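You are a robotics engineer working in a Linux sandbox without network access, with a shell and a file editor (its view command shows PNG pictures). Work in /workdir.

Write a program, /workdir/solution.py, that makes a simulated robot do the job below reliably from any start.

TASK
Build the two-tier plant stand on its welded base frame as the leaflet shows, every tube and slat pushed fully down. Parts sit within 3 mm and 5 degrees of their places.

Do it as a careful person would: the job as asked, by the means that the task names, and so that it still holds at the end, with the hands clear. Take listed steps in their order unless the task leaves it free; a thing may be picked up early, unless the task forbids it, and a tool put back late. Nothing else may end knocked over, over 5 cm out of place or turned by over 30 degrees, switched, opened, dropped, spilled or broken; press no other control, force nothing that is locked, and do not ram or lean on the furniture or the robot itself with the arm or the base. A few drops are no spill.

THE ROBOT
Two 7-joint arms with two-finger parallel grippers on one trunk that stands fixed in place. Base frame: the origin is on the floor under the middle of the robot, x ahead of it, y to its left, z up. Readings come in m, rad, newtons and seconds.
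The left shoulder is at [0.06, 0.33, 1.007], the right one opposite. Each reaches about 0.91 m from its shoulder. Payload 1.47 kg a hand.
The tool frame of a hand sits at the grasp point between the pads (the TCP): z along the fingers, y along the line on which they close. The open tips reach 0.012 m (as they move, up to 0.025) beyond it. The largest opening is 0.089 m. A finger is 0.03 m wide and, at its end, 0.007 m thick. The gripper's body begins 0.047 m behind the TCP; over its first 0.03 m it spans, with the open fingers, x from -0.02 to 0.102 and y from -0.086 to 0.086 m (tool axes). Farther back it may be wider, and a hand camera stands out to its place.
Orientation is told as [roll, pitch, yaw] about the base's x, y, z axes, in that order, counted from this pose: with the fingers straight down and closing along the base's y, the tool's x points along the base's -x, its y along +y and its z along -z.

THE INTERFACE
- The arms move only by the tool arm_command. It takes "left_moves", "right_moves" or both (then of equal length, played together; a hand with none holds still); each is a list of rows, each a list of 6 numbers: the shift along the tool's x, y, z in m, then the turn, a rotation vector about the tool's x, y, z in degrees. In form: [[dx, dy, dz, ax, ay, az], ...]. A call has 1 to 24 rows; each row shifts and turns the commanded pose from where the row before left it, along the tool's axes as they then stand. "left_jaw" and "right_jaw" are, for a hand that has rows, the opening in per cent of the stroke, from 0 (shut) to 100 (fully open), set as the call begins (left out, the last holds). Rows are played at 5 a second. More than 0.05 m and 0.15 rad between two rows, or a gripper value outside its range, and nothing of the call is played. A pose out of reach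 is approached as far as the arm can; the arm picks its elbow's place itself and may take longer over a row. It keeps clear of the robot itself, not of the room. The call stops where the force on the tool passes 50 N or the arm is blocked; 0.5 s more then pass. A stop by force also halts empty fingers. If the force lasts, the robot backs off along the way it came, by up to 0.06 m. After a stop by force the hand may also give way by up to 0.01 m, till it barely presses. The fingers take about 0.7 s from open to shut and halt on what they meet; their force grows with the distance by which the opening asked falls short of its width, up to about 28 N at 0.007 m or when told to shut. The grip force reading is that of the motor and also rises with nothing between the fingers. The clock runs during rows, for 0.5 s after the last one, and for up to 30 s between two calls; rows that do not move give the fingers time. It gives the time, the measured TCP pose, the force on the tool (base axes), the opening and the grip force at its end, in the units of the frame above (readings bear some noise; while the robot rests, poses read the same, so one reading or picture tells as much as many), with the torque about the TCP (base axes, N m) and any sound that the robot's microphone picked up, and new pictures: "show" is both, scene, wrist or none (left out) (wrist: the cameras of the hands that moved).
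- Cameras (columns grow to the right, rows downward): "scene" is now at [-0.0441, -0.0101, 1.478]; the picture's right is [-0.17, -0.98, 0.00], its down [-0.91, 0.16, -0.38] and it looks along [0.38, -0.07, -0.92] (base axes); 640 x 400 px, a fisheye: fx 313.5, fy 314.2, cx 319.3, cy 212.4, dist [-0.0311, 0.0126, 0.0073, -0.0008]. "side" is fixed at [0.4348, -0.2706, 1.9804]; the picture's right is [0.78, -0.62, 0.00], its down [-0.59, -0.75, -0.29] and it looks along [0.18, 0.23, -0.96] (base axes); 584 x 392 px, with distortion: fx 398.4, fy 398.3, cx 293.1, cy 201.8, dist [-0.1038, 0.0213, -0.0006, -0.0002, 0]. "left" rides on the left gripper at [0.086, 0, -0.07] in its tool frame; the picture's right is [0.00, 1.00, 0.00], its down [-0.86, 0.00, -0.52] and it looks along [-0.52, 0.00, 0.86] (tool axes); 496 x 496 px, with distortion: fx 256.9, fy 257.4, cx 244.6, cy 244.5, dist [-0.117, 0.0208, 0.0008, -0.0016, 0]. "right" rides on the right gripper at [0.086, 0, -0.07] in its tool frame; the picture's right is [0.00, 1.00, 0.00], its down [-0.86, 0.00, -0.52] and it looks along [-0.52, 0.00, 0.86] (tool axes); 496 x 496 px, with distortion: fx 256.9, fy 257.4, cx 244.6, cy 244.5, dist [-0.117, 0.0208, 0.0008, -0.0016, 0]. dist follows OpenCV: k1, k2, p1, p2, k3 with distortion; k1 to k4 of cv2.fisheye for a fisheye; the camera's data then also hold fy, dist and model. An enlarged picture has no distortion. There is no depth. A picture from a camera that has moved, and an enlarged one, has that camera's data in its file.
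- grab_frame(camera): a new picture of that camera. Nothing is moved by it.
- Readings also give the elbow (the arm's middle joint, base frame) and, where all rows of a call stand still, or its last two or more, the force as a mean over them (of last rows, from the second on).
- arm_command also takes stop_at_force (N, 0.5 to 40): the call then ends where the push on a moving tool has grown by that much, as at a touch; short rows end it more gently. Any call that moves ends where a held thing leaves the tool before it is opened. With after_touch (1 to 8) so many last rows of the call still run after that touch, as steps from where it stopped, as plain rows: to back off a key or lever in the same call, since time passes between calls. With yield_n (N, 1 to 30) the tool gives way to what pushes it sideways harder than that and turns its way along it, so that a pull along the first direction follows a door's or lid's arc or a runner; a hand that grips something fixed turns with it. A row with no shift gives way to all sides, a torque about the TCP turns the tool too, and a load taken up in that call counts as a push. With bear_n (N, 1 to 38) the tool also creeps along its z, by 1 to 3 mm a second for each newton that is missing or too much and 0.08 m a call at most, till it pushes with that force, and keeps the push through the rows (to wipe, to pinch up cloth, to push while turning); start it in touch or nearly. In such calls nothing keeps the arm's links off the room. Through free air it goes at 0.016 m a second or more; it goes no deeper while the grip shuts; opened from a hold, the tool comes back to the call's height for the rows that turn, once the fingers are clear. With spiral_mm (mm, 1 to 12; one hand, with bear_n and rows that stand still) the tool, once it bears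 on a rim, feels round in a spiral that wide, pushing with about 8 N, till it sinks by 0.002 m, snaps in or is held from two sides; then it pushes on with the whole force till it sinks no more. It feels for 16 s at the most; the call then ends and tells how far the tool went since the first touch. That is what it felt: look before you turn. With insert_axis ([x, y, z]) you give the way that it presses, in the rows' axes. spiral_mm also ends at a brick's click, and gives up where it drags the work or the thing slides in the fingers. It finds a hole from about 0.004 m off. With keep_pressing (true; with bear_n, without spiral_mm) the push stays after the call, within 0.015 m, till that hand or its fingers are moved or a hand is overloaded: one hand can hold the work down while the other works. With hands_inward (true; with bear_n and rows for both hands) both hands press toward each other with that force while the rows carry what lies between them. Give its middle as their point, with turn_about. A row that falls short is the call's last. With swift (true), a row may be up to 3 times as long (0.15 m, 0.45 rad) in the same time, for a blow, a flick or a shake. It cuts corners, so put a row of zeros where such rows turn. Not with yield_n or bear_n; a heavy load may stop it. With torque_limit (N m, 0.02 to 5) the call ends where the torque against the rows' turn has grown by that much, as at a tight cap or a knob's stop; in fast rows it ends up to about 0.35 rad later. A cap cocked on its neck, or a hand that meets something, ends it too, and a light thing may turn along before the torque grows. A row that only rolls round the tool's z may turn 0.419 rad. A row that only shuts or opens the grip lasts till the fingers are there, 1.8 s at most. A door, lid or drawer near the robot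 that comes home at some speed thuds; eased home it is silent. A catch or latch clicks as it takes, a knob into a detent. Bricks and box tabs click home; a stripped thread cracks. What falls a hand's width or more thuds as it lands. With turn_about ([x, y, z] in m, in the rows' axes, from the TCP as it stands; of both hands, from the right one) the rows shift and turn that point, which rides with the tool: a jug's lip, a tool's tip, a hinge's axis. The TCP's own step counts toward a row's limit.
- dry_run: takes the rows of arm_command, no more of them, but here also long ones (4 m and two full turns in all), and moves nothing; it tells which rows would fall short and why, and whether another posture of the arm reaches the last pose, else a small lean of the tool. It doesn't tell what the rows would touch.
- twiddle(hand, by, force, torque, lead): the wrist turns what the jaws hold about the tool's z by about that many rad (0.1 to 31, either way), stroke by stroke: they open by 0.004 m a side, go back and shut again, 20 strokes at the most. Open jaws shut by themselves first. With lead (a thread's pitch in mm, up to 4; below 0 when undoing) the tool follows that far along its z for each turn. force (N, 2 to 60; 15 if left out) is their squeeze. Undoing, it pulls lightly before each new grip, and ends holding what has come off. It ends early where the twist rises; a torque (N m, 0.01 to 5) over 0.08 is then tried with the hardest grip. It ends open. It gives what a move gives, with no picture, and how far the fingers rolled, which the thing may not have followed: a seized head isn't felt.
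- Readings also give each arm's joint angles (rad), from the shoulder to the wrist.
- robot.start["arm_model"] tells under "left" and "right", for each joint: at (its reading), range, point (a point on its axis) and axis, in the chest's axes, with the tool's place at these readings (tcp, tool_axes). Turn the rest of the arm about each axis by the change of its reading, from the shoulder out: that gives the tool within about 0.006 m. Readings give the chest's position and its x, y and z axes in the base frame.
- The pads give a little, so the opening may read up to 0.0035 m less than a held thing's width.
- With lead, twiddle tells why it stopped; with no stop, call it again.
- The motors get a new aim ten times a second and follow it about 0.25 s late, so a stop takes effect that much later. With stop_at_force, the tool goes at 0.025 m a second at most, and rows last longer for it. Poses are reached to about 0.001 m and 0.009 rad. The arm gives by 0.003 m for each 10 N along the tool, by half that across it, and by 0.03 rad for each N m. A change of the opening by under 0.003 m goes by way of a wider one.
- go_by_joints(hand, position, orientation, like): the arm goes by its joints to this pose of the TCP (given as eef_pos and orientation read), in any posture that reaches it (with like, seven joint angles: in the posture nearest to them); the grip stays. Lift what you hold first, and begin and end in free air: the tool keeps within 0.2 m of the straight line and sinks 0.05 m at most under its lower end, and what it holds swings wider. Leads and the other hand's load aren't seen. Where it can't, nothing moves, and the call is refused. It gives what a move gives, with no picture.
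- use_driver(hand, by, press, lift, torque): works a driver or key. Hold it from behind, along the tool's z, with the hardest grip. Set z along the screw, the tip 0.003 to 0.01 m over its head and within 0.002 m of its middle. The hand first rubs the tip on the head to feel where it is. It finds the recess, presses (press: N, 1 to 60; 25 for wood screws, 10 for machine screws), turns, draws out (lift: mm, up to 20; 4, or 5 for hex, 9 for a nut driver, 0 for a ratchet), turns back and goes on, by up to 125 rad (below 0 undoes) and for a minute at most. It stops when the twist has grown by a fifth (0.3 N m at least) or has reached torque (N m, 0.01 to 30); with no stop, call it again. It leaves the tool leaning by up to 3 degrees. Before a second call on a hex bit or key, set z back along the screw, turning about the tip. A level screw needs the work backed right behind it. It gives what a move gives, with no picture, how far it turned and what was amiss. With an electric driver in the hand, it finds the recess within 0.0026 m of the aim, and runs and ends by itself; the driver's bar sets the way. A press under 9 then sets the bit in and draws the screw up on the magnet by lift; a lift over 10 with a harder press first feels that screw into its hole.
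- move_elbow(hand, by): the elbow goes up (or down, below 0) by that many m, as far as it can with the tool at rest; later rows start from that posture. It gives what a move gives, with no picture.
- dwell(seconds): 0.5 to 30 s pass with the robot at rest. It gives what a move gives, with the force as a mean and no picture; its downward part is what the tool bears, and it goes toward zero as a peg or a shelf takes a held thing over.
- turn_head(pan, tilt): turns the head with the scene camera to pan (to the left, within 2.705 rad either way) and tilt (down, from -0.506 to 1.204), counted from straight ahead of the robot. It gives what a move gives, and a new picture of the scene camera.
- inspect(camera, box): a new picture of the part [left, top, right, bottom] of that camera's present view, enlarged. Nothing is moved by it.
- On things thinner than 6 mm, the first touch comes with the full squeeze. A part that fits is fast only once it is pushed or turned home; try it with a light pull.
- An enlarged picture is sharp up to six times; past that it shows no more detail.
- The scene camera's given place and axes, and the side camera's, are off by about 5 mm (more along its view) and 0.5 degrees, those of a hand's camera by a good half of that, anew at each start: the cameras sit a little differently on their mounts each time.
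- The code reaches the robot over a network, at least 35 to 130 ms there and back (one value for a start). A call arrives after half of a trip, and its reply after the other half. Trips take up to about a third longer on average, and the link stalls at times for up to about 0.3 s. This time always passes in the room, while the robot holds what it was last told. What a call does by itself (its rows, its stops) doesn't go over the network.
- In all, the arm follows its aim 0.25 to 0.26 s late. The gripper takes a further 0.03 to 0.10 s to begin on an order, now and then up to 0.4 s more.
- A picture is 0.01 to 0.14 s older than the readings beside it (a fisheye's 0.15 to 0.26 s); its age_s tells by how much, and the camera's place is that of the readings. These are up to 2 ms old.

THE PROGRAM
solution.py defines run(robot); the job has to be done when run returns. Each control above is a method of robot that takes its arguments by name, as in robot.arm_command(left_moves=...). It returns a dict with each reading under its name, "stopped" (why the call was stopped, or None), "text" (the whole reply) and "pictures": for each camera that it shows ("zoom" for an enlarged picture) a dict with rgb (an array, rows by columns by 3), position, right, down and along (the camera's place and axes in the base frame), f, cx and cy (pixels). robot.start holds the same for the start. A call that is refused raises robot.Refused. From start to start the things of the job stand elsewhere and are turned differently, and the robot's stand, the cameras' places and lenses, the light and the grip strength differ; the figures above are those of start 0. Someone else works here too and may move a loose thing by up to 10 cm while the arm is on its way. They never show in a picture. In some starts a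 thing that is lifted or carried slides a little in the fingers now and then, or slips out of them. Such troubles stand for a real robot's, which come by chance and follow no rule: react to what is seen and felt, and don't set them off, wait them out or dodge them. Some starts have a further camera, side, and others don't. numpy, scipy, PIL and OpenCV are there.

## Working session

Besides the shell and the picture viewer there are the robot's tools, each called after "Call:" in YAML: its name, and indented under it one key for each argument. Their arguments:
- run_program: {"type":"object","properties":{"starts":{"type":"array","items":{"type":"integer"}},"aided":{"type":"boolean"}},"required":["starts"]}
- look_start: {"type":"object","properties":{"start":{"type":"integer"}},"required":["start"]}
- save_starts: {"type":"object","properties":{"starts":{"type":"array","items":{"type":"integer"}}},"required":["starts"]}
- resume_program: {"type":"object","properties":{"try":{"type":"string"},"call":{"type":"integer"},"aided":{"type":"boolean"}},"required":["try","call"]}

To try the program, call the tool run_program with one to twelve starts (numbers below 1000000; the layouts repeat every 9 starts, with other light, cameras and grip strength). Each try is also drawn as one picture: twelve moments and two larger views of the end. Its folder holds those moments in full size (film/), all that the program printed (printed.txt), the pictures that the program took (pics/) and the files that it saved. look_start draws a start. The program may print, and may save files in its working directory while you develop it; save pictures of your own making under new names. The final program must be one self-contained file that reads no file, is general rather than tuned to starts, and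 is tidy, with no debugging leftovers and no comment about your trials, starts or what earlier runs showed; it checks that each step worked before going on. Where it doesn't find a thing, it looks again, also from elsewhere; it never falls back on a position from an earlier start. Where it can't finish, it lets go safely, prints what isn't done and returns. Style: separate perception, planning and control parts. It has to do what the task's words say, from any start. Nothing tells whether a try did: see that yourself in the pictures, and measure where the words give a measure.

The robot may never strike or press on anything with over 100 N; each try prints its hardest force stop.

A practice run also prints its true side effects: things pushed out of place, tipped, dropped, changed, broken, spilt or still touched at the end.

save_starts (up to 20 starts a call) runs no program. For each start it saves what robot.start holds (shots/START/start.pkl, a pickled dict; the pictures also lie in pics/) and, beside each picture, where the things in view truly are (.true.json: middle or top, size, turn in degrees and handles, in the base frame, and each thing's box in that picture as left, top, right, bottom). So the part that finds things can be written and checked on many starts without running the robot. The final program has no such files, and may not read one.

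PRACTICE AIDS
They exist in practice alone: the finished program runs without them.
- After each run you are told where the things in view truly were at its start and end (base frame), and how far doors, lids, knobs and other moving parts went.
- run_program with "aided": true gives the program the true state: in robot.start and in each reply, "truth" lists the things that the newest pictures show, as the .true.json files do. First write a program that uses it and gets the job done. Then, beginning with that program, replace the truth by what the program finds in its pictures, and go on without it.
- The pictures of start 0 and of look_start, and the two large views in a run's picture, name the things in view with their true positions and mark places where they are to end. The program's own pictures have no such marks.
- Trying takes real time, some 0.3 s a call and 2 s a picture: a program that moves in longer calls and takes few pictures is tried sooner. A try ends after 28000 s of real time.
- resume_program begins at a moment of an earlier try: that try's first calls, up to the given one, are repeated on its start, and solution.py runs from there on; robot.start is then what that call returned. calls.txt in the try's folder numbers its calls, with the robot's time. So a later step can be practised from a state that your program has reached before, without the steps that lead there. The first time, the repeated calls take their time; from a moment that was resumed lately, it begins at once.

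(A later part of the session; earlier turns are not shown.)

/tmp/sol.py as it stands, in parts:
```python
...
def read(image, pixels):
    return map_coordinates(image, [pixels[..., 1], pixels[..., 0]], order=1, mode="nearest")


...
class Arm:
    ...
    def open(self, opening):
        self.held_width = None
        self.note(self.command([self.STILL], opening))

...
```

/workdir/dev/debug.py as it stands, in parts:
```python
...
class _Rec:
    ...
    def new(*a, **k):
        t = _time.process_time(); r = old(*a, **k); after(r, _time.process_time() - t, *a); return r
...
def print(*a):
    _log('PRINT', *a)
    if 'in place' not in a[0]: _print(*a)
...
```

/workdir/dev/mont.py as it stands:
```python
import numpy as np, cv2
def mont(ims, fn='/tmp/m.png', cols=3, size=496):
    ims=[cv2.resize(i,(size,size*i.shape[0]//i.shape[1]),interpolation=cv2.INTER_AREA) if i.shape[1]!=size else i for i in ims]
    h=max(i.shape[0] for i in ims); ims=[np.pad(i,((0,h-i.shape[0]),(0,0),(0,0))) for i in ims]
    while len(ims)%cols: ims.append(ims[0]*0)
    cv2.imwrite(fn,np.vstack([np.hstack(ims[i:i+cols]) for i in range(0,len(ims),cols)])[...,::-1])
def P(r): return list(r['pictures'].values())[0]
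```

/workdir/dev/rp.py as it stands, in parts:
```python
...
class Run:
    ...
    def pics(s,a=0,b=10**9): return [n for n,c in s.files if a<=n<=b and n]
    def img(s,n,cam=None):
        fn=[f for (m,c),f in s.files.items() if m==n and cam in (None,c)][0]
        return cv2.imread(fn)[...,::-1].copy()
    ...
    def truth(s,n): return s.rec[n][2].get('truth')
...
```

Call:
run_program:
  starts: [0,1,2,3,4,5,6,7]
  aided: true

```text
start 0: the program ran to its end; ended at 1134 s after 573 calls; force stops 0; side effects: none; picture: runs/010_start0/film.png
truly, at the start (base frame, m): upright tube middle [0.569, -0.203, 0.808], turned -89.0 degrees; upright tube middle [0.57, -0.267, 0.808], turned -89.0 degrees; upright tube middle [0.621, -0.202, 0.808], turned -89.0 degrees; upright tube middle [0.622, -0.266, 0.808], turned -89.0 degrees; top rail middle [0.737, -0.201, 0.776], turned -89.0 degrees; top rail middle [0.738, -0.265, 0.776], turned -89.0 degrees; wooden slat middle [0.677, 0.187, 0.747], turned 2.0 degrees; wooden slat middle [0.75, 0.253, 0.747], turned -7.0 degrees; wooden slat middle [0.74, 0.324, 0.747], turned 2.0 degrees; wooden slat middle [0.732, 0.39, 0.747], turned 0.0 degrees; wooden slat middle [0.855, 0.456, 0.747], turned -7.0 degrees; wooden slat middle [0.729, -0.338, 0.747], turned -2.0 degrees; wooden slat middle [0.738, -0.426, 0.747], turned -8.0 degrees; workshop door middle [-0.001, -0.727, 1.023], turned to 0.0 degrees (shut 0.0, open 95.0); welded base frame middle [0.755, 0.0, 0.764], turned -90.0 degrees
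truly, at the end (base frame, m): upright tube middle [0.732, 0.103, 0.824], turned -88.0 degrees; upright tube middle [0.572, 0.097, 0.824], turned -88.0 degrees; upright tube middle [0.739, -0.097, 0.824], turned -88.0 degrees; upright tube middle [0.579, -0.103, 0.824], turned -88.0 degrees; top rail middle [0.652, 0.1, 0.888], turned -88.0 degrees; top rail middle [0.625, -0.158, 0.753], turned 89.0 degrees; wooden slat middle [0.702, 0.002, 0.771], turned -88.0 degrees; wooden slat middle [0.655, 0.0, 0.771], turned -88.0 degrees; wooden slat middle [0.61, -0.002, 0.771], turned -88.0 degrees; wooden slat middle [0.732, 0.39, 0.747], turned 0.0 degrees; wooden slat middle [0.855, 0.456, 0.747], turned -7.0 degrees; wooden slat middle [0.729, -0.338, 0.747], turned -2.0 degrees; wooden slat middle [0.738, -0.426, 0.747], turned -8.0 degrees; wooden parts holder middle [0.691, -0.236, 0.751], turned -89.0 degrees
truly, parts that move: workshop door turns from 0 (shut) to 95 (open) degrees: 0 at the start, 0 to 0 on the way, 0 at the end
setback: test drop
setback: test drop
setback: test drop
setback: the top rail couldn't be gripped where it lay, and was drawn aside
setback: the right hand fell short of its goal
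setback: the top rail couldn't be gripped where it lay, and was drawn aside
setback: the top rail couldn't be gripped where it lay, and was drawn aside
setback: the top rail couldn't be gripped where it lay, and was drawn aside
setback: the top rail couldn't be gripped where it lay, and was drawn aside
setback: the top rail couldn't be gripped where it lay, and was drawn aside
setback: the top rail couldn't be gripped where it lay, and was drawn aside
setback: the right hand fell short of its goal
not done: top rail 2, top slat 1, top slat 2, top slat 3, top slat 4

start 1: the program ran to its end; ended at 1631 s after 680 calls; force stops 0; side effects: none; picture: runs/010_start1/film.png
truly, at the start (base frame, m): upright tube middle [0.571, -0.18, 0.808], turned -91.0 degrees; upright tube middle [0.57, -0.244, 0.808], turned -91.0 degrees; upright tube middle [0.623, -0.181, 0.808], turned -91.0 degrees; upright tube middle [0.622, -0.245, 0.808], turned -91.0 degrees; top rail middle [0.739, -0.184, 0.776], turned -91.0 degrees; top rail middle [0.738, -0.248, 0.776], turned -91.0 degrees; wooden slat middle [0.756, 0.192, 0.747], turned -1.0 degrees; wooden slat middle [0.764, 0.243, 0.747], turned 2.0 degrees; wooden slat middle [0.745, 0.32, 0.747], turned 6.0 degrees; wooden slat middle [0.764, 0.386, 0.747], turned 1.0 degrees; wooden slat middle [0.761, 0.467, 0.747], turned 5.0 degrees; wooden slat middle [0.739, -0.325, 0.747], turned -4.0 degrees; wooden slat middle [0.716, -0.436, 0.747], turned 16.0 degrees; workshop door middle [-0.001, -0.727, 1.023], turned to 0.0 degrees (shut 0.0, open 95.0); welded base frame middle [0.755, 0.0, 0.764], turned -90.0 degrees
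truly, at the end (base frame, m): upright tube middle [0.634, -0.121, 0.75], turned 93.0 degrees; upright tube middle [0.737, 0.104, 0.824], turned 0.0 degrees; upright tube middle [0.737, -0.096, 0.824], turned -90.0 degrees; upright tube middle [0.578, 0.104, 0.824], turned -90.0 degrees; top rail middle [0.739, -0.184, 0.776], turned -91.0 degrees; top rail middle [0.738, -0.248, 0.776], turned -91.0 degrees; wooden slat middle [0.704, 0.004, 0.771], turned -90.0 degrees; wooden slat middle [0.657, 0.004, 0.771], turned -90.0 degrees; wooden slat middle [0.745, 0.32, 0.747], turned 6.0 degrees; wooden slat middle [0.764, 0.386, 0.747], turned 1.0 degrees; wooden slat middle [0.761, 0.467, 0.747], turned 5.0 degrees; wooden slat middle [0.611, 0.005, 0.771], turned 90.0 degrees; wooden slat middle [0.716, -0.436, 0.747], turned 16.0 degrees; wooden parts holder middle [0.692, -0.215, 0.751], turned -91.0 degrees
truly, parts that move: workshop door turns from 0 (shut) to 95 (open) degrees: 0 at the start, 0 to 0 on the way, 0 at the end
setback: test drop
setback: test drop
setback: test drop
setback: the upright couldn't be gripped where it lay, and was drawn aside
setback: the upright couldn't be gripped where it lay, and was drawn aside
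setback: the upright couldn't be gripped where it lay, and was drawn aside
setback: the upright couldn't be gripped where it lay, and was drawn aside
setback: the upright couldn't be gripped where it lay, and was drawn aside
setback: test drop
setback: no part is to be had for upright 4
setback: the upright isn't where it was
setback: the upright isn't where it was
setback: the upright isn't where it was
setback: the upright couldn't be gripped where it lay, and was drawn aside
setback: the upright couldn't be gripped where it lay, and was drawn aside
setback: the upright couldn't be gripped where it lay, and was drawn aside
setback: the upright couldn't be gripped where it lay, and was drawn aside
setback: the upright couldn't be gripped where it lay, and was drawn aside
setback: the upright couldn't be gripped where it lay, and was drawn aside
not done: upright 4, top rail 1, top rail 2, top slat 1, top slat 2, top slat 3, top slat 4

start 2: the program ran to its end; ended at 962 s after 443 calls; force stops 0; side effects: none; picture: runs/010_start2/film.png
truly, at the start (base frame, m): upright tube middle [0.565, -0.207, 0.808], turned -91.0 degrees; upright tube middle [0.564, -0.271, 0.808], turned -91.0 degrees; upright tube middle [0.617, -0.208, 0.808], turned -91.0 degrees; upright tube middle [0.616, -0.272, 0.808], turned -91.0 degrees; top rail middle [0.733, -0.211, 0.776], turned -91.0 degrees; top rail middle [0.732, -0.275, 0.776], turned -91.0 degrees; wooden slat middle [0.758, 0.172, 0.747], turned -12.0 degrees; wooden slat middle [0.753, 0.245, 0.747], turned -1.0 degrees; wooden slat middle [0.717, 0.315, 0.747], turned -6.0 degrees; wooden slat middle [0.75, 0.379, 0.747], turned -3.0 degrees; wooden slat middle [0.707, 0.446, 0.747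], turned -8.0 degrees; wooden slat middle [0.795, -0.345, 0.747], turned -1.0 degrees; wooden slat middle [0.644, -0.426, 0.747], turned 9.0 degrees; workshop door middle [0.0, -0.727, 1.023], turned to 0.0 degrees (shut 0.0, open 95.0)
truly, at the end (base frame, m): upright tube middle [0.565, -0.207, 0.808], turned -91.0 degrees; upright tube middle [0.564, -0.271, 0.808], turned -91.0 degrees; upright tube middle [0.617, -0.208, 0.808], turned -91.0 degrees; upright tube middle [0.616, -0.272, 0.808], turned -91.0 degrees; top rail middle [0.733, -0.211, 0.776], turned -91.0 degrees; top rail middle [0.732, -0.275, 0.776], turned -91.0 degrees; wooden slat middle [0.703, 0.001, 0.771], turned -90.0 degrees; wooden slat middle [0.671, 0.009, 0.778], turned -90.0 degrees; wooden slat middle [0.677, 0.174, 0.755], turned -7.0 degrees; wooden slat middle [0.691, 0.158, 0.784], turned -56.0 degrees; wooden slat middle [0.707, 0.446, 0.747], turned -8.0 degrees; wooden slat middle [0.795, -0.345, 0.747], turned -1.0 degrees; wooden slat middle [0.692, -0.384, 0.747], turned -15.0 degrees; wooden parts holder middle [0.686, -0.242, 0.751], turned -91.0 degrees
truly, parts that move: workshop door turns from 0 (shut) to 95 (open) degrees: 0 at the start, 0 to 0 on the way, 0 at the end
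setback: test drop
setback: test drop
setback: the slat was put down, to be taken anew
setback: test drop
setback: the left arm was stopped: stopped in row 11 (left hand): the arm was blocked (forearm on something outside); the commanded pose is now the measured one
setback: the left arm was stopped: stopped in row 15 (left hand): the arm was blocked (forearm on something outside); the commanded pose is now the measured one
setback: the slat was put down, to be taken anew
setback: the slat was put down, to be taken anew
setback: test drop
setback: test drop
not done: lower slat 2, lower slat 3, upright 1, upright 2, upright 3, upright 4, top rail 1, top rail 2, top slat 1, top slat 2, top slat 3, top slat 4

start 3: the program ran to its end; ended at 1135 s after 471 calls; force stops 0; side effects: stand post on the floor; picture: runs/010_start3/film.png
truly, at the start (base frame, m): upright tube middle [0.585, -0.163, 0.808], turned -100.0 degrees; upright tube middle [0.574, -0.226, 0.808], turned -100.0 degrees; upright tube middle [0.636, -0.172, 0.808], turned -100.0 degrees; upright tube middle [0.625, -0.235, 0.808], turned -100.0 degrees; top rail middle [0.75, -0.192, 0.776], turned -100.0 degrees; top rail middle [0.739, -0.255, 0.776], turned -100.0 degrees; wooden slat middle [0.684, 0.165, 0.747], turned 6.0 degrees; wooden slat middle [0.685, 0.254, 0.747], turned 1.0 degrees; wooden slat middle [0.733, 0.318, 0.747], turned 4.0 degrees; wooden slat middle [0.748, 0.376, 0.747], turned 0.0 degrees; wooden slat middle [0.705, 0.452, 0.747], turned 6.0 degrees; wooden slat middle [0.846, -0.345, 0.747], turned -2.0 degrees; wooden slat middle [0.709, -0.441, 0.747], turned 16.0 degrees; wooden parts holder middle [0.7, -0.216, 0.751], turned -100.0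 degrees; welded base frame middle [0.755, 0.0, 0.764], turned -90.0 degrees
truly, at the end (base frame, m): upright tube middle [0.738, 0.104, 0.824], turned -91.0 degrees; upright tube middle [0.737, -0.096, 0.824], turned 180.0 degrees; upright tube middle [0.958, -0.082, 0.01], turned 167.0 degrees; upright tube middle [0.578, 0.105, 0.824], turned -91.0 degrees; top rail middle [0.75, -0.192, 0.776], turned -100.0 degrees; top rail middle [0.739, -0.255, 0.776], turned -100.0 degrees; wooden slat middle [0.703, 0.004, 0.771], turned -90.0 degrees; wooden slat middle [0.658, 0.005, 0.771], turned -90.0 degrees; wooden slat middle [0.611, 0.005, 0.771], turned -90.0 degrees; wooden slat middle [0.748, 0.376, 0.747], turned 0.0 degrees; wooden slat middle [0.705, 0.452, 0.747], turned 6.0 degrees; wooden slat middle [0.846, -0.345, 0.747], turned -2.0 degrees; wooden slat middle [0.709, -0.441, 0.747], turned 16.0 degrees; wooden parts holder middle [0.7, -0.216, 0.751], turned -100.0 degrees
setback: the fingers met something beside the slat
setback: test drop
setback: test drop
setback: no part is to be had for upright 4
setback: the left hand shut to 0 mm instead of 20 mm
setback: no part is to be had for upright 4
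setback: the left hand shut to 0 mm instead of 20 mm
setback: no part is to be had for upright 4
setback: no part is to be had for upright 4
setback: the left hand shut to 0 mm instead of 20 mm
setback: no part is to be had for upright 4
setback: the left hand shut to 0 mm instead of 20 mm
setback: no part is to be had for upright 4
not done: upright 4, top rail 1, top rail 2, top slat 1, top slat 2, top slat 3, top slat 4

start 4: the program ran to its end; ended at 1019 s after 487 calls; force stops 0; side effects: none; picture: runs/010_start4/film.png
truly, at the start (base frame, m): upright tube middle [0.605, -0.173, 0.808], turned -92.0 degrees; upright tube middle [0.603, -0.237, 0.808], turned -92.0 degrees; upright tube middle [0.657, -0.175, 0.808], turned -92.0 degrees; upright tube middle [0.655, -0.239, 0.808], turned -92.0 degrees; top rail middle [0.773, -0.179, 0.776], turned -92.0 degrees; top rail middle [0.771, -0.243, 0.776], turned -92.0 degrees; wooden slat middle [0.697, 0.151, 0.747], turned 3.0 degrees; wooden slat middle [0.771, 0.232, 0.747], turned -8.0 degrees; wooden slat middle [0.691, 0.308, 0.747], turned -4.0 degrees; wooden slat middle [0.747, 0.381, 0.747], turned 5.0 degrees; wooden slat middle [0.755, 0.468, 0.747], turned -15.0 degrees; wooden slat middle [0.684, -0.343, 0.747], turned 2.0 degrees; wooden slat middle [0.644, -0.432, 0.747], turned -3.0 degrees; wooden parts holder middle [0.726, -0.209, 0.751], turned -92.0 degrees; welded base frame middle [0.755, 0.0, 0.764], turned -90.0 degrees
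truly, at the end (base frame, m): upright tube middle [0.77, 0.223, 0.75], turned -16.0 degrees; upright tube middle [0.603, -0.237, 0.808], turned -92.0 degrees; upright tube middle [0.669, -0.175, 0.809], turned -96.0 degrees; upright tube middle [0.655, -0.239, 0.808], turned -92.0 degrees; top rail middle [0.773, -0.179, 0.776], turned -92.0 degrees; top rail middle [0.771, -0.243, 0.776], turned -92.0 degrees; wooden slat middle [0.706, 0.014, 0.771], turned 90.0 degrees; wooden slat middle [0.615, 0.012, 0.771], turned -90.0 degrees; wooden slat middle [0.66, 0.013, 0.771], turned -90.0 degrees; wooden slat middle [0.747, 0.381, 0.747], turned 5.0 degrees; wooden slat middle [0.755, 0.468, 0.747], turned -15.0 degrees; wooden slat middle [0.684, -0.343, 0.747], turned 2.0 degrees; wooden slat middle [0.644, -0.432, 0.747], turned -3.0 degrees; wooden parts holder middle [0.726, -0.209, 0.751], turned -92.0 degrees
setback: test drop
setback: test drop
setback: test drop
setback: test drop
setback: test drop
setback: the upright couldn't be gripped where it lay, and was drawn aside
setback: the upright couldn't be gripped where it lay, and was drawn aside
setback: the upright couldn't be gripped where it lay, and was drawn aside
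setback: the upright couldn't be gripped where it lay, and was drawn aside
setback: the upright couldn't be gripped where it lay, and was drawn aside
setback: the upright couldn't be gripped where it lay, and was drawn aside
setback: the upright couldn't be gripped where it lay, and was drawn aside
setback: the upright couldn't be gripped where it lay, and was drawn aside
setback: the upright couldn't be gripped where it lay, and was drawn aside
not done: upright 1, upright 2, upright 3, upright 4, top rail 1, top rail 2, top slat 1, top slat 2, top slat 3, top slat 4

start 5: the program ran to its end; ended at 1089 s after 579 calls; force stops 0; side effects: none; picture: runs/010_start5/film.png
truly, at the start (base frame, m): upright tube middle [0.623, -0.21, 0.808], turned -88.0 degrees; upright tube middle [0.625, -0.274, 0.808], turned -88.0 degrees; upright tube middle [0.674, -0.208, 0.808], turned -88.0 degrees; upright tube middle [0.677, -0.272, 0.808], turned -88.0 degrees; top rail middle [0.79, -0.203, 0.776], turned -88.0 degrees; top rail middle [0.793, -0.267, 0.776], turned -88.0 degrees; wooden slat middle [0.658, 0.171, 0.747], turned 6.0 degrees; wooden slat middle [0.718, 0.25, 0.747], turned -7.0 degrees; wooden slat middle [0.694, 0.316, 0.747], turned 0.0 degrees; wooden slat middle [0.753, 0.382, 0.747], turned 1.0 degrees; wooden slat middle [0.742, 0.486, 0.747], turned -24.0 degrees; wooden slat middle [0.775, -0.344, 0.747], turned 4.0 degrees; wooden slat middle [0.66, -0.429, 0.747], turned -15.0 degrees; workshop door middle [-0.001, -0.727, 1.023], turned to 0.0 degrees (shut 0.0, open 95.0); welded base frame middle [0.755, 0.0, 0.764], turned -90.0 degrees
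truly, at the end (base frame, m): upright tube middle [0.579, 0.102, 0.824], turned 90.0 degrees; upright tube middle [0.737, -0.099, 0.824], turned -91.0 degrees; upright tube middle [0.739, 0.1, 0.824], turned -91.0 degrees; upright tube middle [0.577, -0.098, 0.824], turned 0.0 degrees; top rail middle [0.659, 0.101, 0.888], turned -91.0 degrees; top rail middle [0.657, -0.099, 0.888], turned -90.0 degrees; wooden slat middle [0.704, 0.002, 0.771], turned -91.0 degrees; wooden slat middle [0.658, 0.002, 0.771], turned -90.0 degrees; wooden slat middle [0.612, 0.002, 0.771], turned -91.0 degrees; wooden slat middle [0.681, 0.0, 0.911], turned -91.0 degrees; wooden slat middle [0.589, 0.002, 0.912], turned -91.0 degrees; wooden slat middle [0.727, 0.001, 0.911], turned 89.0 degrees; wooden slat middle [0.635, 0.001, 0.911], turned 89.0 degrees; wooden parts holder middle [0.746, -0.237, 0.751], turned -88.0 degrees
truly, parts that move: workshop door turns from 0 (shut) to 95 (open) degrees: 0 at the start, 0 to 0 on the way, 0 at the end
setback: test drop
setback: test drop
setback: test drop
setback: test drop
setback: test drop
setback: the top rail couldn't be gripped where it lay, and was drawn aside
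setback: the right hand shut to 0 mm instead of 30 mm
the plant stand is built

start 6: the program ran to its end; ended at 1022 s after 530 calls; force stops 0; side effects: none; picture: runs/010_start6/film.png
truly, at the start (base frame, m): upright tube middle [0.55, -0.207, 0.808], turned -87.0 degrees; upright tube middle [0.554, -0.271, 0.808], turned -87.0 degrees; upright tube middle [0.602, -0.204, 0.808], turned -87.0 degrees; upright tube middle [0.606, -0.268, 0.808], turned -87.0 degrees; top rail middle [0.718, -0.197, 0.776], turned -87.0 degrees; top rail middle [0.722, -0.261, 0.776], turned -87.0 degrees; wooden slat middle [0.654, 0.186, 0.747], turned 10.0 degrees; wooden slat middle [0.73, 0.256, 0.747], turned 2.0 degrees; wooden slat middle [0.737, 0.312, 0.747], turned 1.0 degrees; wooden slat middle [0.777, 0.373, 0.747], turned 6.0 degrees; wooden slat middle [0.826, 0.482, 0.747], turned 19.0 degrees; wooden slat middle [0.764, -0.345, 0.747], turned 3.0 degrees; wooden slat middle [0.758, -0.434, 0.747], turned -8.0 degrees; workshop door middle [-0.001, -0.727, 1.023], turned to 0.0 degrees (shut 0.0, open 95.0); welded base frame middle [0.755, 0.0, 0.764], turned -90.0 degrees
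truly, at the end (base frame, m): upright tube middle [0.739, 0.1, 0.824], turned 0.0 degrees; upright tube middle [0.579, 0.1, 0.824], turned 0.0 degrees; upright tube middle [0.739, -0.1, 0.824], turned -90.0 degrees; upright tube middle [0.579, -0.1, 0.824], turned 0.0 degrees; top rail middle [0.659, 0.1, 0.888], turned -90.0 degrees; top rail middle [0.659, -0.1, 0.888], turned 90.0 degrees; wooden slat middle [0.705, 0.0, 0.771], turned -90.0 degrees; wooden slat middle [0.66, 0.0, 0.771], turned -90.0 degrees; wooden slat middle [0.614, 0.001, 0.771], turned -90.0 degrees; wooden slat middle [0.682, 0.001, 0.911], turned -90.0 degrees; wooden slat middle [0.591, 0.001, 0.911], turned -90.0 degrees; wooden slat middle [0.728, 0.0, 0.911], turned 90.0 degrees; wooden slat middle [0.636, 0.0, 0.911], turned 90.0 degrees; wooden parts holder middle [0.674, -0.231, 0.751], turned -87.0 degrees
truly, parts that move: workshop door turns from 0 (shut) to 95 (open) degrees: 0 at the start, 0 to 0 on the way, 0 at the end
setback: the fingers met something beside the slat
setback: test drop
setback: test drop
setback: test drop
setback: the part slipped out of the right hand
setback: test drop
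the plant stand is built

start 7: the program ran to its end; ended at 1406 s after 577 calls; force stops 0; side effects: stand post on the floor; picture: runs/010_start7/film.png
truly, at the start (base frame, m): upright tube middle [0.549, -0.182, 0.808], turned -94.0 degrees; upright tube middle [0.545, -0.246, 0.808], turned -94.0 degrees; upright tube middle [0.601, -0.186, 0.808], turned -94.0 degrees; upright tube middle [0.597, -0.25, 0.808], turned -94.0 degrees; top rail middle [0.717, -0.193, 0.776], turned -94.0 degrees; top rail middle [0.712, -0.257, 0.776], turned -94.0 degrees; wooden slat middle [0.736, 0.152, 0.747], turned 0.0 degrees; wooden slat middle [0.739, 0.236, 0.747], turned -8.0 degrees; wooden slat middle [0.772, 0.327, 0.747], turned -2.0 degrees; wooden slat middle [0.731, 0.384, 0.747], turned -3.0 degrees; wooden slat middle [0.767, 0.48, 0.747], turned 19.0 degrees; wooden slat middle [0.782, -0.333, 0.747], turned 5.0 degrees; wooden slat middle [0.743, -0.431, 0.747], turned -11.0 degrees; workshop door middle [-0.001, -0.727, 1.023], turned to 0.0 degrees (shut 0.0, open 95.0); welded base frame middle [0.755, 0.0, 0.764], turned -90.0 degrees
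truly, at the end (base frame, m): upright tube middle [0.232, -0.158, 0.01], turned -164.0 degrees; upright tube middle [0.737, -0.097, 0.824], turned 179.0 degrees; upright tube middle [0.74, 0.103, 0.824], turned -91.0 degrees; upright tube middle [0.58, 0.105, 0.824], turned -1.0 degrees; top rail middle [0.717, -0.193, 0.776], turned -94.0 degrees; top rail middle [0.712, -0.257, 0.776], turned -94.0 degrees; wooden slat middle [0.705, 0.003, 0.771], turned -91.0 degrees; wooden slat middle [0.659, 0.004, 0.771], turned -91.0 degrees; wooden slat middle [0.612, 0.004, 0.771], turned -91.0 degrees; wooden slat middle [0.731, 0.384, 0.747], turned -3.0 degrees; wooden slat middle [0.767, 0.48, 0.747], turned 19.0 degrees; wooden slat middle [0.782, -0.333, 0.747], turned 5.0 degrees; wooden slat middle [0.743, -0.431, 0.747], turned -11.0 degrees; wooden parts holder middle [0.669, -0.222, 0.751], turned -94.0 degrees
truly, parts that move: workshop door turns from 0 (shut) to 95 (open) degrees: 0 at the start, 0 to 0 on the way, 0 at the end
setback: the fingers met something beside the slat
setback: test drop
setback: test drop
setback: test drop
setback: the left hand shut to 0 mm instead of 20 mm
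setback: no part is to be had for upright 3
setback: the left hand shut to 0 mm instead of 20 mm
setback: no part is to be had for upright 4
setback: the left hand shut to 0 mm instead of 20 mm
setback: the left hand shut to 0 mm instead of 20 mm
setback: the left hand shut to 0 mm instead of 20 mm
setback: the left hand shut to 0 mm instead of 20 mm
setback: no part is to be had for upright 4
setback: no part is to be had for upright 4
setback: the left hand shut to 0 mm instead of 20 mm
setback: the left hand shut to 0 mm instead of 20 mm
not done: upright 4, top rail 1, top rail 2, top slat 1, top slat 2, top slat 3, top slat 4
```

```bash
cd /workdir && cat > dev/drops.py <<'E'
"""Where each deliberate or real drop began and where the part came to lie"""
import sys,re; sys.path.insert(0,'/workdir/dev')
from rp import *
for d in sorted(sum((glob.glob('/workdir/runs/'+a) for a in sys.argv[1:]),[])):
    R=Run(os.path.basename(d)); L=open(d+'/log.txt').read().split('\n'); mv=''
    for l in L:
        if ' MOVE ' in l: mv=l
        if ' DROP ' in l or 'slipped out' in l:
            n=int(l.split()[0]); h='left' if "'left'" in mv else 'right'
            k=n
            while k>0 and not(R.rec[k][2][h+'_grip_width']>0.012 and R.rec[k][2][h+'_finger_force']>10): k-=1
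            p=np.array(R.rec[k][2][h+'_eef_pos']); T0=[t for t in R.truth(k) or [] if 'centre' in t]
            if not T0: print(os.path.basename(d),l[:80]); continue
            t0=min(T0,key=lambda t:np.linalg.norm(np.array(t['centre'])-p))
            m=[x for x in R.pics(n,n+40)][:8]; new=[]
            known=[t for j in range(max(1,k-130),k+1) if isinstance(R.rec[j][2],dict) for t in R.truth(j) or [] if t['name']==t0['name']]
            for j in m:
                for t in R.truth(j) or []:
                    if t['name']==t0['name'] and all(np.abs(np.array(t['centre'])-u['centre']).max()>0.004 for u in known+new): new.append(t)
            print(os.path.basename(d),n,'REAL' if 'slipped' in l else l.split(' at ')[1][:4],t0['name'],t0['centre'],re.search(r"'->', ([^,]*)",mv).group(1)[:14],'=>',[(t['centre'],t['yaw'],t.get('tilt')) for t in new])
E
python dev/drops.py '010_*' '008_*'
```

```text
008_start3 96 REAL wooden slat [0.733, 0.319, 0.782] 'lower slat 3' => [([0.732, 0.347, 0.754], 0.0, 148)]
008_start3 239 REAL upright tube [0.625, -0.235, 0.843] 'upright 4' => [([0.621, -0.271, 0.764], 85.0, 104)]
008_start4 379 REAL wooden slat [0.683, -0.343, 0.782] 'top slat 1' => [([0.681, -0.338, 0.747], 0.0, 0)]
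008_start4 477 REAL wooden slat [0.753, 0.47, 0.962] 'top slat 4' => [([0.727, 0.396, 0.747], -35.0, 0)]
008_start6 203 REAL upright tube [0.553, -0.273, 0.883] 'upright 3' => [([0.551, -0.117, 0.8], -55.0, 0)]
008_start6 344 REAL wooden slat [0.777, 0.372, 0.782] 'top slat 2' => [([0.773, 0.424, 0.747], 15.0, 180)]
010_start0 101 0.62 wooden slat [0.66, 0.122, 0.822] 'lower slat 3' => [([0.668, 0.131, 0.781], -47.0, 20)]
010_start0 227 -0.1 upright tube [0.622, -0.267, 0.883] 'upright 4' => []
010_start0 307 0.93 top rail [0.666, -0.111, 0.952] 'top rail 2' => [([0.726, -0.155, 0.75], -90.0, 85)]
010_start1 58 0.04 wooden slat [0.755, 0.185, 0.82] 'lower slat 1' => [([0.756, 0.182, 0.747], -8.0, 0)]
010_start1 109 0.73 wooden slat [0.687, 0.067, 0.819] 'lower slat 2' => [([0.686, 0.065, 0.786], -66.0, 5)]
010_start1 187 0.25 upright tube [0.62, -0.105, 0.941] 'upright 1' => [([0.684, -0.124, 0.75], -97.0, 90)]
010_start1 376 0.20 upright tube [0.652, -0.221, 0.945] 'upright 2' => [([0.652, -0.13, 0.781], -90.0, 69), ([0.654, -0.194, 0.805], -91.0, 29)]
010_start2 79 0.98 wooden slat [0.662, 0.007, 0.823] 'lower slat 2' => [([0.67, 0.009, 0.778], -90.0, 30)]
010_start2 114 0.55 wooden slat [0.684, 0.144, 0.824] 'lower slat 2' => [([0.701, 0.163, 0.747], -34.0, 0)]
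010_start2 203 0.47 wooden slat [0.671, 0.128, 0.822] 'lower slat 2' => [([0.684, 0.148, 0.785], -52.0, 87)]
010_start2 405 0.85 wooden slat [0.676, -0.374, 0.909] 'lower slat 2' => [([0.692, -0.384, 0.747], -15.0, 0)]
010_start2 439 0.63 wooden slat [0.69, 0.142, 0.821] 'lower slat 2' => []
010_start3 193 0.10 upright tube [0.627, -0.139, 0.883] 'upright 3' => [([0.634, -0.097, 0.785], -1.0, 90)]
010_start3 229 0.49 upright tube [0.592, 0.022, 0.89] 'upright 3' => [([0.958, -0.082, 0.01], 167.0, 90)]
010_start4 56 0.02 wooden slat [0.696, 0.148, 0.822] 'lower slat 1' => []
010_start4 130 -0.1 wooden slat [0.772, 0.233, 0.823] 'lower slat 3' => []
010_start4 165 -0.1 wooden slat [0.772, 0.232, 0.821] 'lower slat 3' => []
010_start4 199 0.56 wooden slat [0.686, 0.107, 0.821] 'lower slat 3' => [([0.685, 0.107, 0.786], -54.0, 0)]
010_start4 254 0.39 upright tube [0.67, -0.054, 0.946] 'upright 1' => [([0.76, -0.042, 0.772], -54.0, 109)]
010_start5 57 0.73 wooden slat [0.692, 0.047, 0.824] 'lower slat 1' => [([0.697, 0.048, 0.771], -74.0, 0)]
010_start5 154 0.29 upright tube [0.648, -0.108, 0.865] 'upright 1' => [([0.609, -0.16, 0.755], -87.0, 93)]
010_start5 190 1.05 upright tube [0.711, 0.146, 0.876] 'upright 1' => [([0.712, 0.146, 0.8], -91.0, 0)]
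010_start5 246 0.68 upright tube [0.721, -0.176, 0.962] 'upright 2' => [([0.706, -0.129, 0.78], -91.0, 59)]
010_start5 349 0.26 top rail [0.758, -0.123, 0.951] 'top rail 1' => [([0.759, -0.123, 0.768], -88.0, 0)]
010_start6 127 0.76 wooden slat [0.645, 0.075, 0.82] 'lower slat 3' => [([0.627, 0.073, 0.776], -97.0, 35)]
010_start6 233 0.65 upright tube [0.553, -0.01, 0.886] 'upright 3' => [([0.553, -0.009, 0.8], -15.0, 0)]
010_start6 333 0.66 top rail [0.681, -0.157, 0.946] 'top rail 2' => [([0.7, -0.141, 0.768], -76.0, 0)]
010_start6 434 REAL wooden slat [0.758, -0.435, 0.782] 'top slat 3' => []
010_start6 468 1.00 wooden slat [0.634, 0.0, 0.951] 'top slat 3' => [([0.636, 0.0, 0.912], 90.0, 0)]
010_start7 147 0.60 upright tube [0.683, 0.008, 0.941] 'upright 1' => [([0.232, -0.158, 0.01], -164.0, 90)]
010_start7 226 0.52 upright tube [0.571, -0.051, 0.884] 'upright 3' => [([0.571, -0.05, 0.824], -92.0, 0)]
010_start7 260 0.97 upright tube [0.55, 0.099, 0.881] 'upright 3' => [([0.534, 0.011, 0.75], 174.0, 90)]
```

```bash
cd /workdir && cat > dev/lg.sh <<'E'
#!/bin/sh
# lg.sh run from to : short log
awk -v a=$2 -v b=$3 '/^ *[0-9]+ +[0-9]+\.[0-9] /{on=($1>=a && $1<=b)} on' runs/$1/log.txt | grep -v "placed?\|  stand q\|changed by as much" | grep -v "${4:-^XXX}" | sed 's/array(//g; s/  */ /g' | cut -c1-190
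E
chmod +x dev/lg.sh; dev/lg.sh 010_start4 254 345 '^   *\(slat\|top rail\)'; cat > /tmp/a.py <<'E'
import sys; sys.path.insert(0,'/workdir/dev')
from rp import *
ims=[]
for a,n,k in (('010_start4',256,(2,3)),('010_start0',310,(1,2)),('010_start1',640,(2,3))):
    R=Run(a); p=R.pics(n,n+60); ims+=[R.img(p[i]) for i in k]
mont(ims[::2]+ims[1::2],size=560)
E
python /tmp/a.py
```

```text
 254 449.2 DROP upright at 0.39 [680.3 -20.8 981.8]
 254 449.2 PRINT setback: test drop
 274 482.2 ident upright True [770.6 -48.1 751.9 0. 0. 52. ] -> [765.1 -49.6 753.5 0.1 -0.1 50. ] q0.50
 274 482.2 ident upright True [759.4 5.9 747.9 0. 0. 91.3] -> [742.6 6.7 749.8 -0. -0. 91.5] q0.78
 274 482.2 ident upright True [883.8 590. 747.9 0. 0. -2.2] -> [878.7 594.4 749.9 0. 0. -1.6] q0.00
 274 482.2 ident upright True [988.2 153.4 751.9 0. 0. 71.7] -> [993.9 173.1 747.8 -0. 0.1 68.5] q0.18
 274 482.2 ident upright True [626.5 592. 747.9 0. 0. -4. ] -> [619.8 594.5 749.9 -0. -0. -3.9] q0.00
 274 482.2 ident upright False [773.7 -35.8 768.9 -11.3 34.1 35.5] -> [760.8 -42.4 771.3 5.8 23.3 38.9] q0.86
 274 482.2 STOCK True 20.0s frame [660.6 12.8 739.9 0. 0. 0.1] holder [ 726.5 -209.2 -1.9] seated 3 
 upright [ 603.3 -237.2 806.1] x[-0. -0. 10.] z[-10. 0. -0.]
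 upright [ 657.5 -174.8 806.8] x[-0. -0. 10.] z[-10. 0. -0.]
 upright [ 655.4 -239.4 806.9] x[-0. -0. 10.] z[-10. 0. -0.]
 upright [760.8 -42.4 771.3] x[ 7. 6. -3.] z[4. 0. 9.]
 274 482.2 MOVE ('DRAG', 'right', 'upright', [760.8, -42.4, 771.3]), (30, 45, 0), [ 40.6, 123.5, 0. ])) 7.7s
 280 523.3 PRINT setback: the upright couldn't be gripped where it lay, and was drawn aside
 299 555.0 STOCK True 12.7s frame [660.6 12.9 739.9 0. 0. 0.1] holder [ 726.5 -209.1 -1.9] seated 3 
 upright [ 603.6 -237.8 806. ] x[-0. -0. 10.] z[-10. 0. -0.]
 upright [ 657.2 -175.1 806.5] x[-0. -0. 10.] z[-10. 0. -0.]
 upright [ 655.3 -239.5 806.3] x[-0. -0. 10.] z[-10. 0. -0.]
 upright [789.4 -23.3 749.8] x[ 3. 10. 0.] z[ 0. -0. 10.]
 299 555.0 MOVE ('DRAG', 'right', 'upright', [789.4, -23.3, 749.8]), (30, 30, 0), [ 27.5, -29.1, 0. ])) 2.8s
 306 584.7 PRINT setback: the upright couldn't be gripped where it lay, and was drawn aside
 325 615.0 STOCK True 10.4s frame [660.7 12.8 739.9 0. 0. 0.2] holder [ 726.4 -209.4 -1.9] seated 3 
 upright [ 603.1 -237.1 806.4] x[-0. -0. 10.] z[-10. -0. -0.]
 upright [ 657.5 -174.7 806.6] x[-0. -0. 10.] z[-10. 0. -0.]
 upright [ 655.5 -238.9 806.5] x[-0. -0. 10.] z[-10. 0. -0.]
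 upright [816.7 -49.5 749.9] x[ 3. 10. -0.] z[ 0. 0. 10.]
 325 615.0 MOVE ('DRAG', 'right', 'upright', [816.7, -49.5, 749.9]), (30, 45, 0), [22.3, 76.8, 0. ])) 1.3s
 331 640.4 reply arm_command {'bear_n': 6, 'insert_axis': [-0.7089441620186923, 0.0035263083748044433, 0.7052557977704684]} ['the right forearm leant on something, up to 14 N'] [0.6, -0.5, -
 332 641.9 PRINT setback: the upright couldn't be gripped where it lay, and was drawn aside
```

View /tmp/m.png

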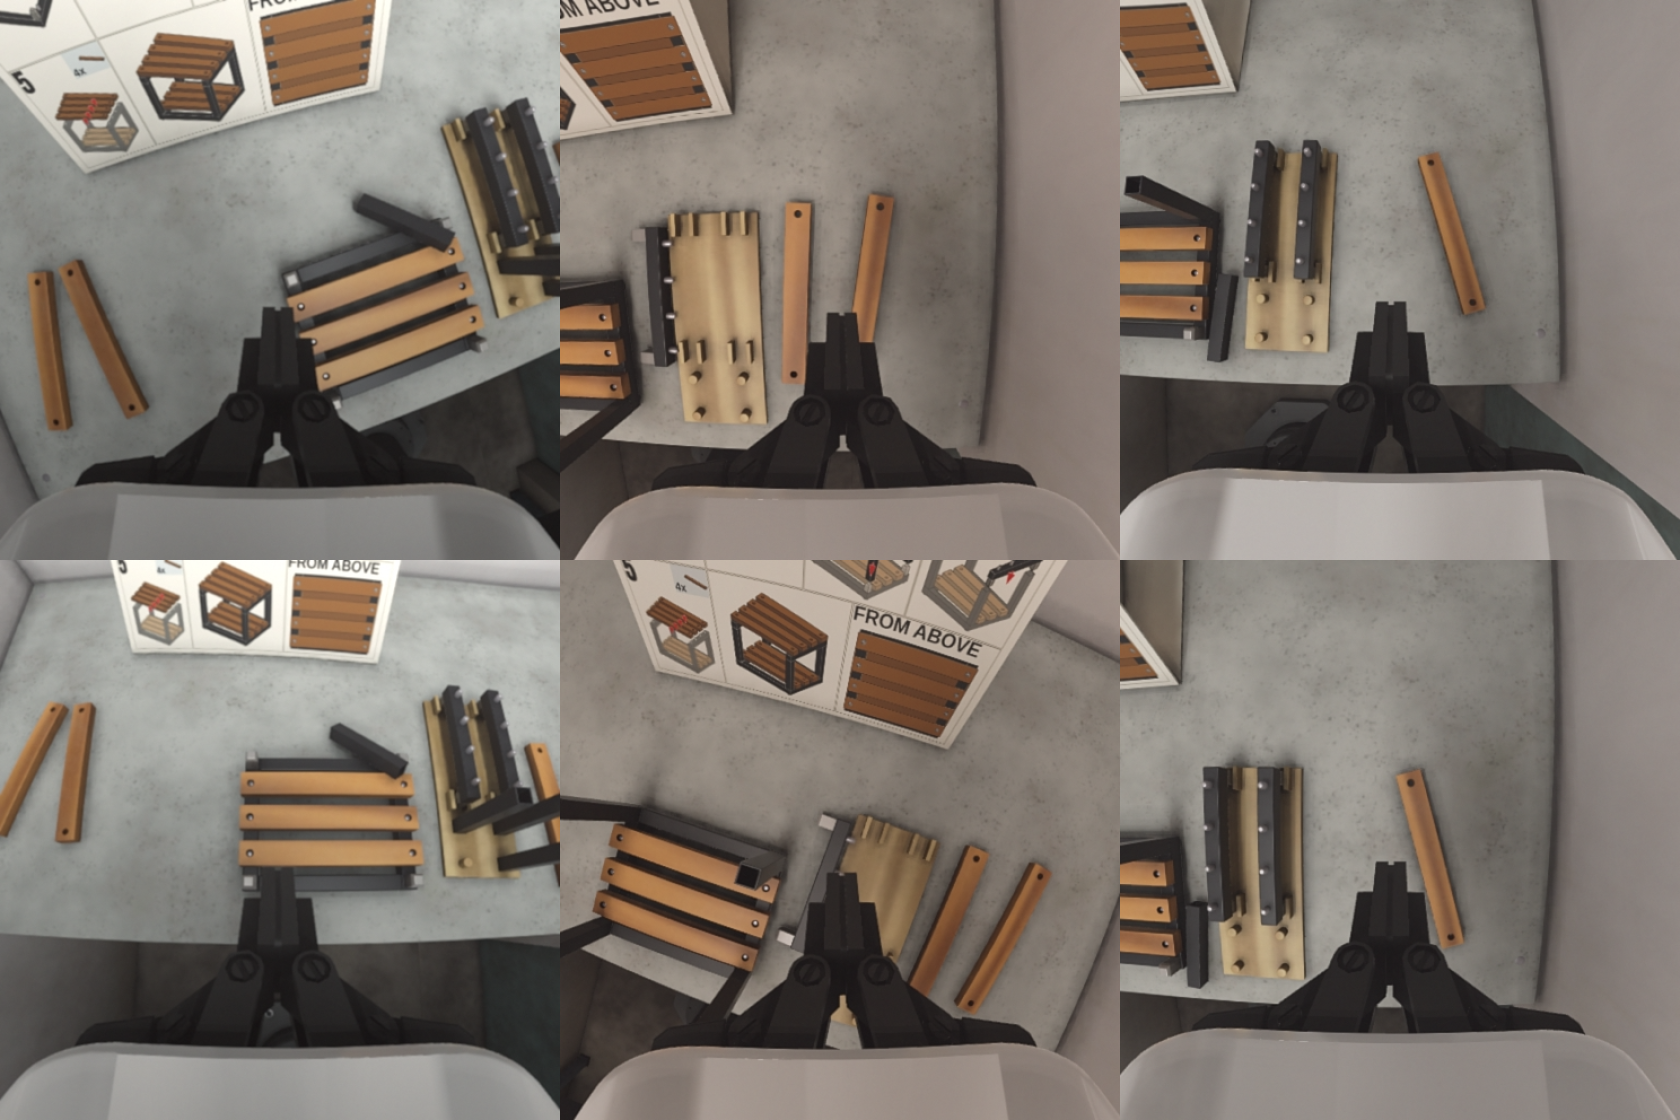

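```bash
cd /workdir && dev/lg.sh 010_start2 79 400 'ident\|^   *\(upright\|top rail\)\|slat \[[0-9. ]* -[0-9]\|slat \[[0-9. ]* 4[0-9][0-9]' | head -70; echo; grep -h "MOVE ('left', 'upright'" runs/010_start3/log.txt runs/010_start7/log.txt | sed 's/array(//g; s/  */ /g' | cut -c1-150 | tail -13
```

```text
 79 149.2 DROP slat at 0.98 [661. 13.1 846.5]
 79 149.2 PRINT setback: test drop
 99 182.6 STOCK True 60.8s frame [657.2 1.9 740.6 0. 0. 0.2] holder [ 686.5 -240.2 -1.4] seated 1 
 slat [718.1 316.1 748.3] x[-10. 1. 0.] z[ 0. 0. 10.]
 slat [750.4 379.5 748.9] x[10. -0. -0.] z[ 0. 0. 10.]
 99 182.6 MOVE ('left', 'slat', [718.1, 316.1, 748.3]), (-6, 30, 0), 0.046, '->', 'lower slat 2', (-90, 30, 0), np.float64(0.3)) 0.3s
 114 237.4 DROP slat at 0.55 [676.7 121. 845.3]
 114 237.4 PRINT setback: test drop
 134 271.6 STOCK True 59.5s frame [657.3 1.7 740.6 0. 0. 0.2] holder [ 686.5 -241. -1.2] seated 1 
 slat [750.2 380.1 748. ] x[10. -0. -0.] z[ 0. 0. 10.]
 slat [701.5 163.8 747.9] x[-8. 6. 0.] z[ 0. 0. 10.]
 134 271.6 MOVE ('left', 'slat', [701.5, 163.8, 747.9]), (-34, 30, 0), 0.046, '->', 'lower slat 2', (-90, 30, 0), np.float64(0.3)) 0.2s
 149 326.3 inhand slat [-0.7 0.2 -0.1 -0.1 -0.2 0.1] q0.76 m0.11 [0.4 0.6 0.3]
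 159 337.9 inhand slat [-0.6 0.1 -0.1 -0. -0.2 0.1] q0.76 m0.11 [0.4 0.6 0.3]
 162 341.9 seat False [ 1.4 0.6 25.9 0. 0.2 0. ]
 169 354.0 PRINT setback: the slat was put down, to be taken anew
 189 389.3 STOCK True 52.7s frame [657.5 1.8 740.6 0. 0. 0.2] holder [ 686.6 -241. -1.3] seated 1 
 slat [750.6 380.2 747.8] x[10. -0. -0.] z[ 0. 0. 10.]
 slat [681.9 239. 747.7] x[10. 0. -0.] z[ 0. 0. 10.]
 189 389.3 MOVE ('left', 'slat', [681.9, 239. , 747.7]), (0, 30, 0), 0.046, '->', 'lower slat 2', (-90, 30, 0), np.float64(0.3)) 0.2s
 203 441.6 DROP slat at 0.47 [666. 112. 845.3]
 203 441.6 PRINT setback: test drop
 223 474.6 STOCK True 61.3s frame [657.5 1.7 740.6 0. 0. 0.3] holder [ 686.6 -240.6 -1.3] seated 1 
 slat [750.3 379.5 748.6] x[10. -0. -0.] z[ 0. 0. 10.]
 slat [683.7 147.8 785. ] x[-6. 8. -3.] z[ 8. 6. -0.]
 223 474.6 MOVE ('left', 'slat', [683.7, 147.8, 785. ]), (-51, 46, 2), 0.031, '->', [680. , 240. , 763.5]), (22, 52, 45), np.float64(0.3)) 1.1s
 237 527.7 reply arm_command {} stopped in row 11 (left hand): the arm was blocked (forearm on something outside); the com ['the left forearm leant on something, up to 54 N'] [-0.5, -0.6, -1
 237 527.7 PRINT setback: the left arm was stopped: stopped in row 11 (left hand): the arm was blocked (forearm on something outside); the commanded pose is now the measured one
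 238 532.5 reply arm_command {'stop_at_force': 5} stopped in row 15 (left hand): the arm was blocked (forearm on something outside); the com ['the left forearm leant on something, up to 58 N
 238 532.5 PRINT setback: the left arm was stopped: stopped in row 15 (left hand): the arm was blocked (forearm on something outside); the commanded pose is now the measured one
 260 568.8 STOCK True 53.8s frame [657.5 1.8 740.6 0. 0. 0.2] holder [ 686.4 -241. -1.2] seated 1 
 slat [750.3 380.1 747.9] x[10. -0. 0.] z[-0. 0. 10.]
 slat [677.8 174.5 755.2] x[-10. 1. -0.] z[ 1. 10. -0.]
 slat [677.9 174.7 755.2] x[-10. 1. -0.] z[ 1. 10. -0.]
 260 568.8 MOVE ('right', 'slat', [ 643.9, -424.5, 747.7]), (9, 30, 0), 0.046, '->', 'lower slat 2', (90, 30, 0), np.float64(0.3)) 0.2s
 279 630.7 inhand slat [-0.2 0.1 -0. 0.1 -0.1 -0.1] q0.92 m0.02 [0.4 0.5 0.3]
 287 640.5 seat False [ 0.4 -0.2 27.2 0. 0.5 0. ]
 294 654.4 PRINT setback: the slat was put down, to be taken anew
 315 688.7 STOCK True 8.8s frame [657.3 1.8 740.6 0. 0. 0.2] holder [ 686.4 -240.3 -1.4] seated 1 
 slat [750.3 379.6 748.6] x[10. -0. -0.] z[ 0. 0. 10.]
 slat [677.9 174.5 755.4] x[-10. 1. -0.] z[ 1. 10. -0.]
 slat [678. 174.7 755.4] x[-10. 1. -0.] z[ 1. 10. -0.]
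 315 688.7 MOVE ('right', 'slat', [ 678.9, -438.6, 747.6]), (0, 30, 0), 0.046, '->', 'lower slat 2', (90, 30, 0), np.float64(0.3)) 0.3s
 335 730.3 inhand slat [-0.1 0.1 0.1 -0. -0.2 0. ] q0.88 m0.04 [0.4 0.5 0.3]
 343 740.1 seat False [-0.2 0.3 27.1 0.1 -0.1 0. ]
 350 753.0 PRINT setback: the slat was put down, to be taken anew
 371 787.3 STOCK True 44.7s frame [657.6 1.9 740.6 0. 0. 0.2] holder [ 686.5 -241. -1.2] seated 1 
 slat [750.3 380.2 748.1] x[10. -0. 0.] z[-0. 0. 10.]
 slat [677.8 174.5 755.7] x[-10. 1. -0.] z[ 1. 10. -0.]
 371 787.3 MOVE ('right', 'slat', [ 681.1, -436.9, 747.9]), (0, 30, 0), 0.046, '->', 'lower slat 2', (90, 30, 0), np.float64(0.3)) 0.2s
 398 856.7 inhand slat [-0.1 0.2 -0.2 0. -0.1 0.1] q0.85 m0.07 [0.4 0.5 0.3]

 442 1027.2 MOVE ('left', 'upright', [873. , 571.9, 783.3]), (-33, 58, -38), 0.036, '->', 'upright 4', (-90, 60, 0), np.float64(0.75)) 0.1s
 133 248.5 MOVE ('left', 'upright', [ 548.7, -182.9, 808.1]), (-3, 30, 0), 0.036, '->', 'upright 1', (-1, 30, 0), np.float64(0.0)) 0.5s
 167 307.4 MOVE ('left', 'upright', [ 600.4, -185.6, 808. ]), (-2, 30, 0), 0.036, '->', 'upright 1', (-1, 30, 0), np.float64(0.0)) 0.1s
 247 473.2 MOVE ('left', 'upright', [571. , -50.3, 825.8]), (-91, 29, 0), 0.036, '->', 'upright 3', (-1, 30, 0), np.float64(0.0)) 0.1s
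 280 559.9 MOVE ('left', 'upright', [897.2, 558.6, 799.2]), (-34, 59, -39), 0.036, '->', 'upright 3', (-1, 60, 0), np.float64(0.75)) 0.1s
 325 698.1 MOVE ('left', 'upright', [533.9, 10.2, 751.3]), (81, 22, 0), 0.025, '->', 'upright 3', (-1, 68, 0), np.float64(1.25)) 0.2s
 348 764.9 MOVE ('left', 'upright', [619.9, 572.2, 784.5]), (-11, 40, -37), 0.036, '->', 'upright 4', (-91, 30, 0), np.float64(0.0)) 0.2s
 393 871.7 MOVE ('left', 'upright', [607. , 572.8, 795.2]), (-6, 32, -30), 0.036, '->', 'upright 4', (-91, 30, 0), np.float64(0.0)) 0.2s
 419 944.1 MOVE ('left', 'upright', [853.1, 567.8, 788.1]), (-35, 59, -39), 0.036, '->', 'upright 4', (-91, 60, 0), np.float64(0.75)) 0.2s
 446 1020.1 MOVE ('left', 'upright', [735. , 569.9, 794. ]), (-5, 36, -34), 0.036, '->', 'upright 4', (-91, 30, 0), np.float64(0.0)) 0.1s
 474 1097.9 MOVE ('left', 'upright', [910.2, 562.7, 795.8]), (-32, 57, -38), 0.036, '->', 'upright 4', (-91, 60, 0), np.float64(1.05)) 0.1s
 538 1292.2 MOVE ('left', 'upright', [857.9, 559.5, 798.5]), (-34, 58, -39), 0.036, '->', 'upright 4', (-91, 60, 0), np.float64(0.75)) 0.1s
 565 1360.4 MOVE ('left', 'upright', [832.2, 564.3, 802.1]), (-23, 51, -35), 0.036, '->', 'upright 4', (-91, 60, 0), np.float64(0.75)) 0.1s
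```

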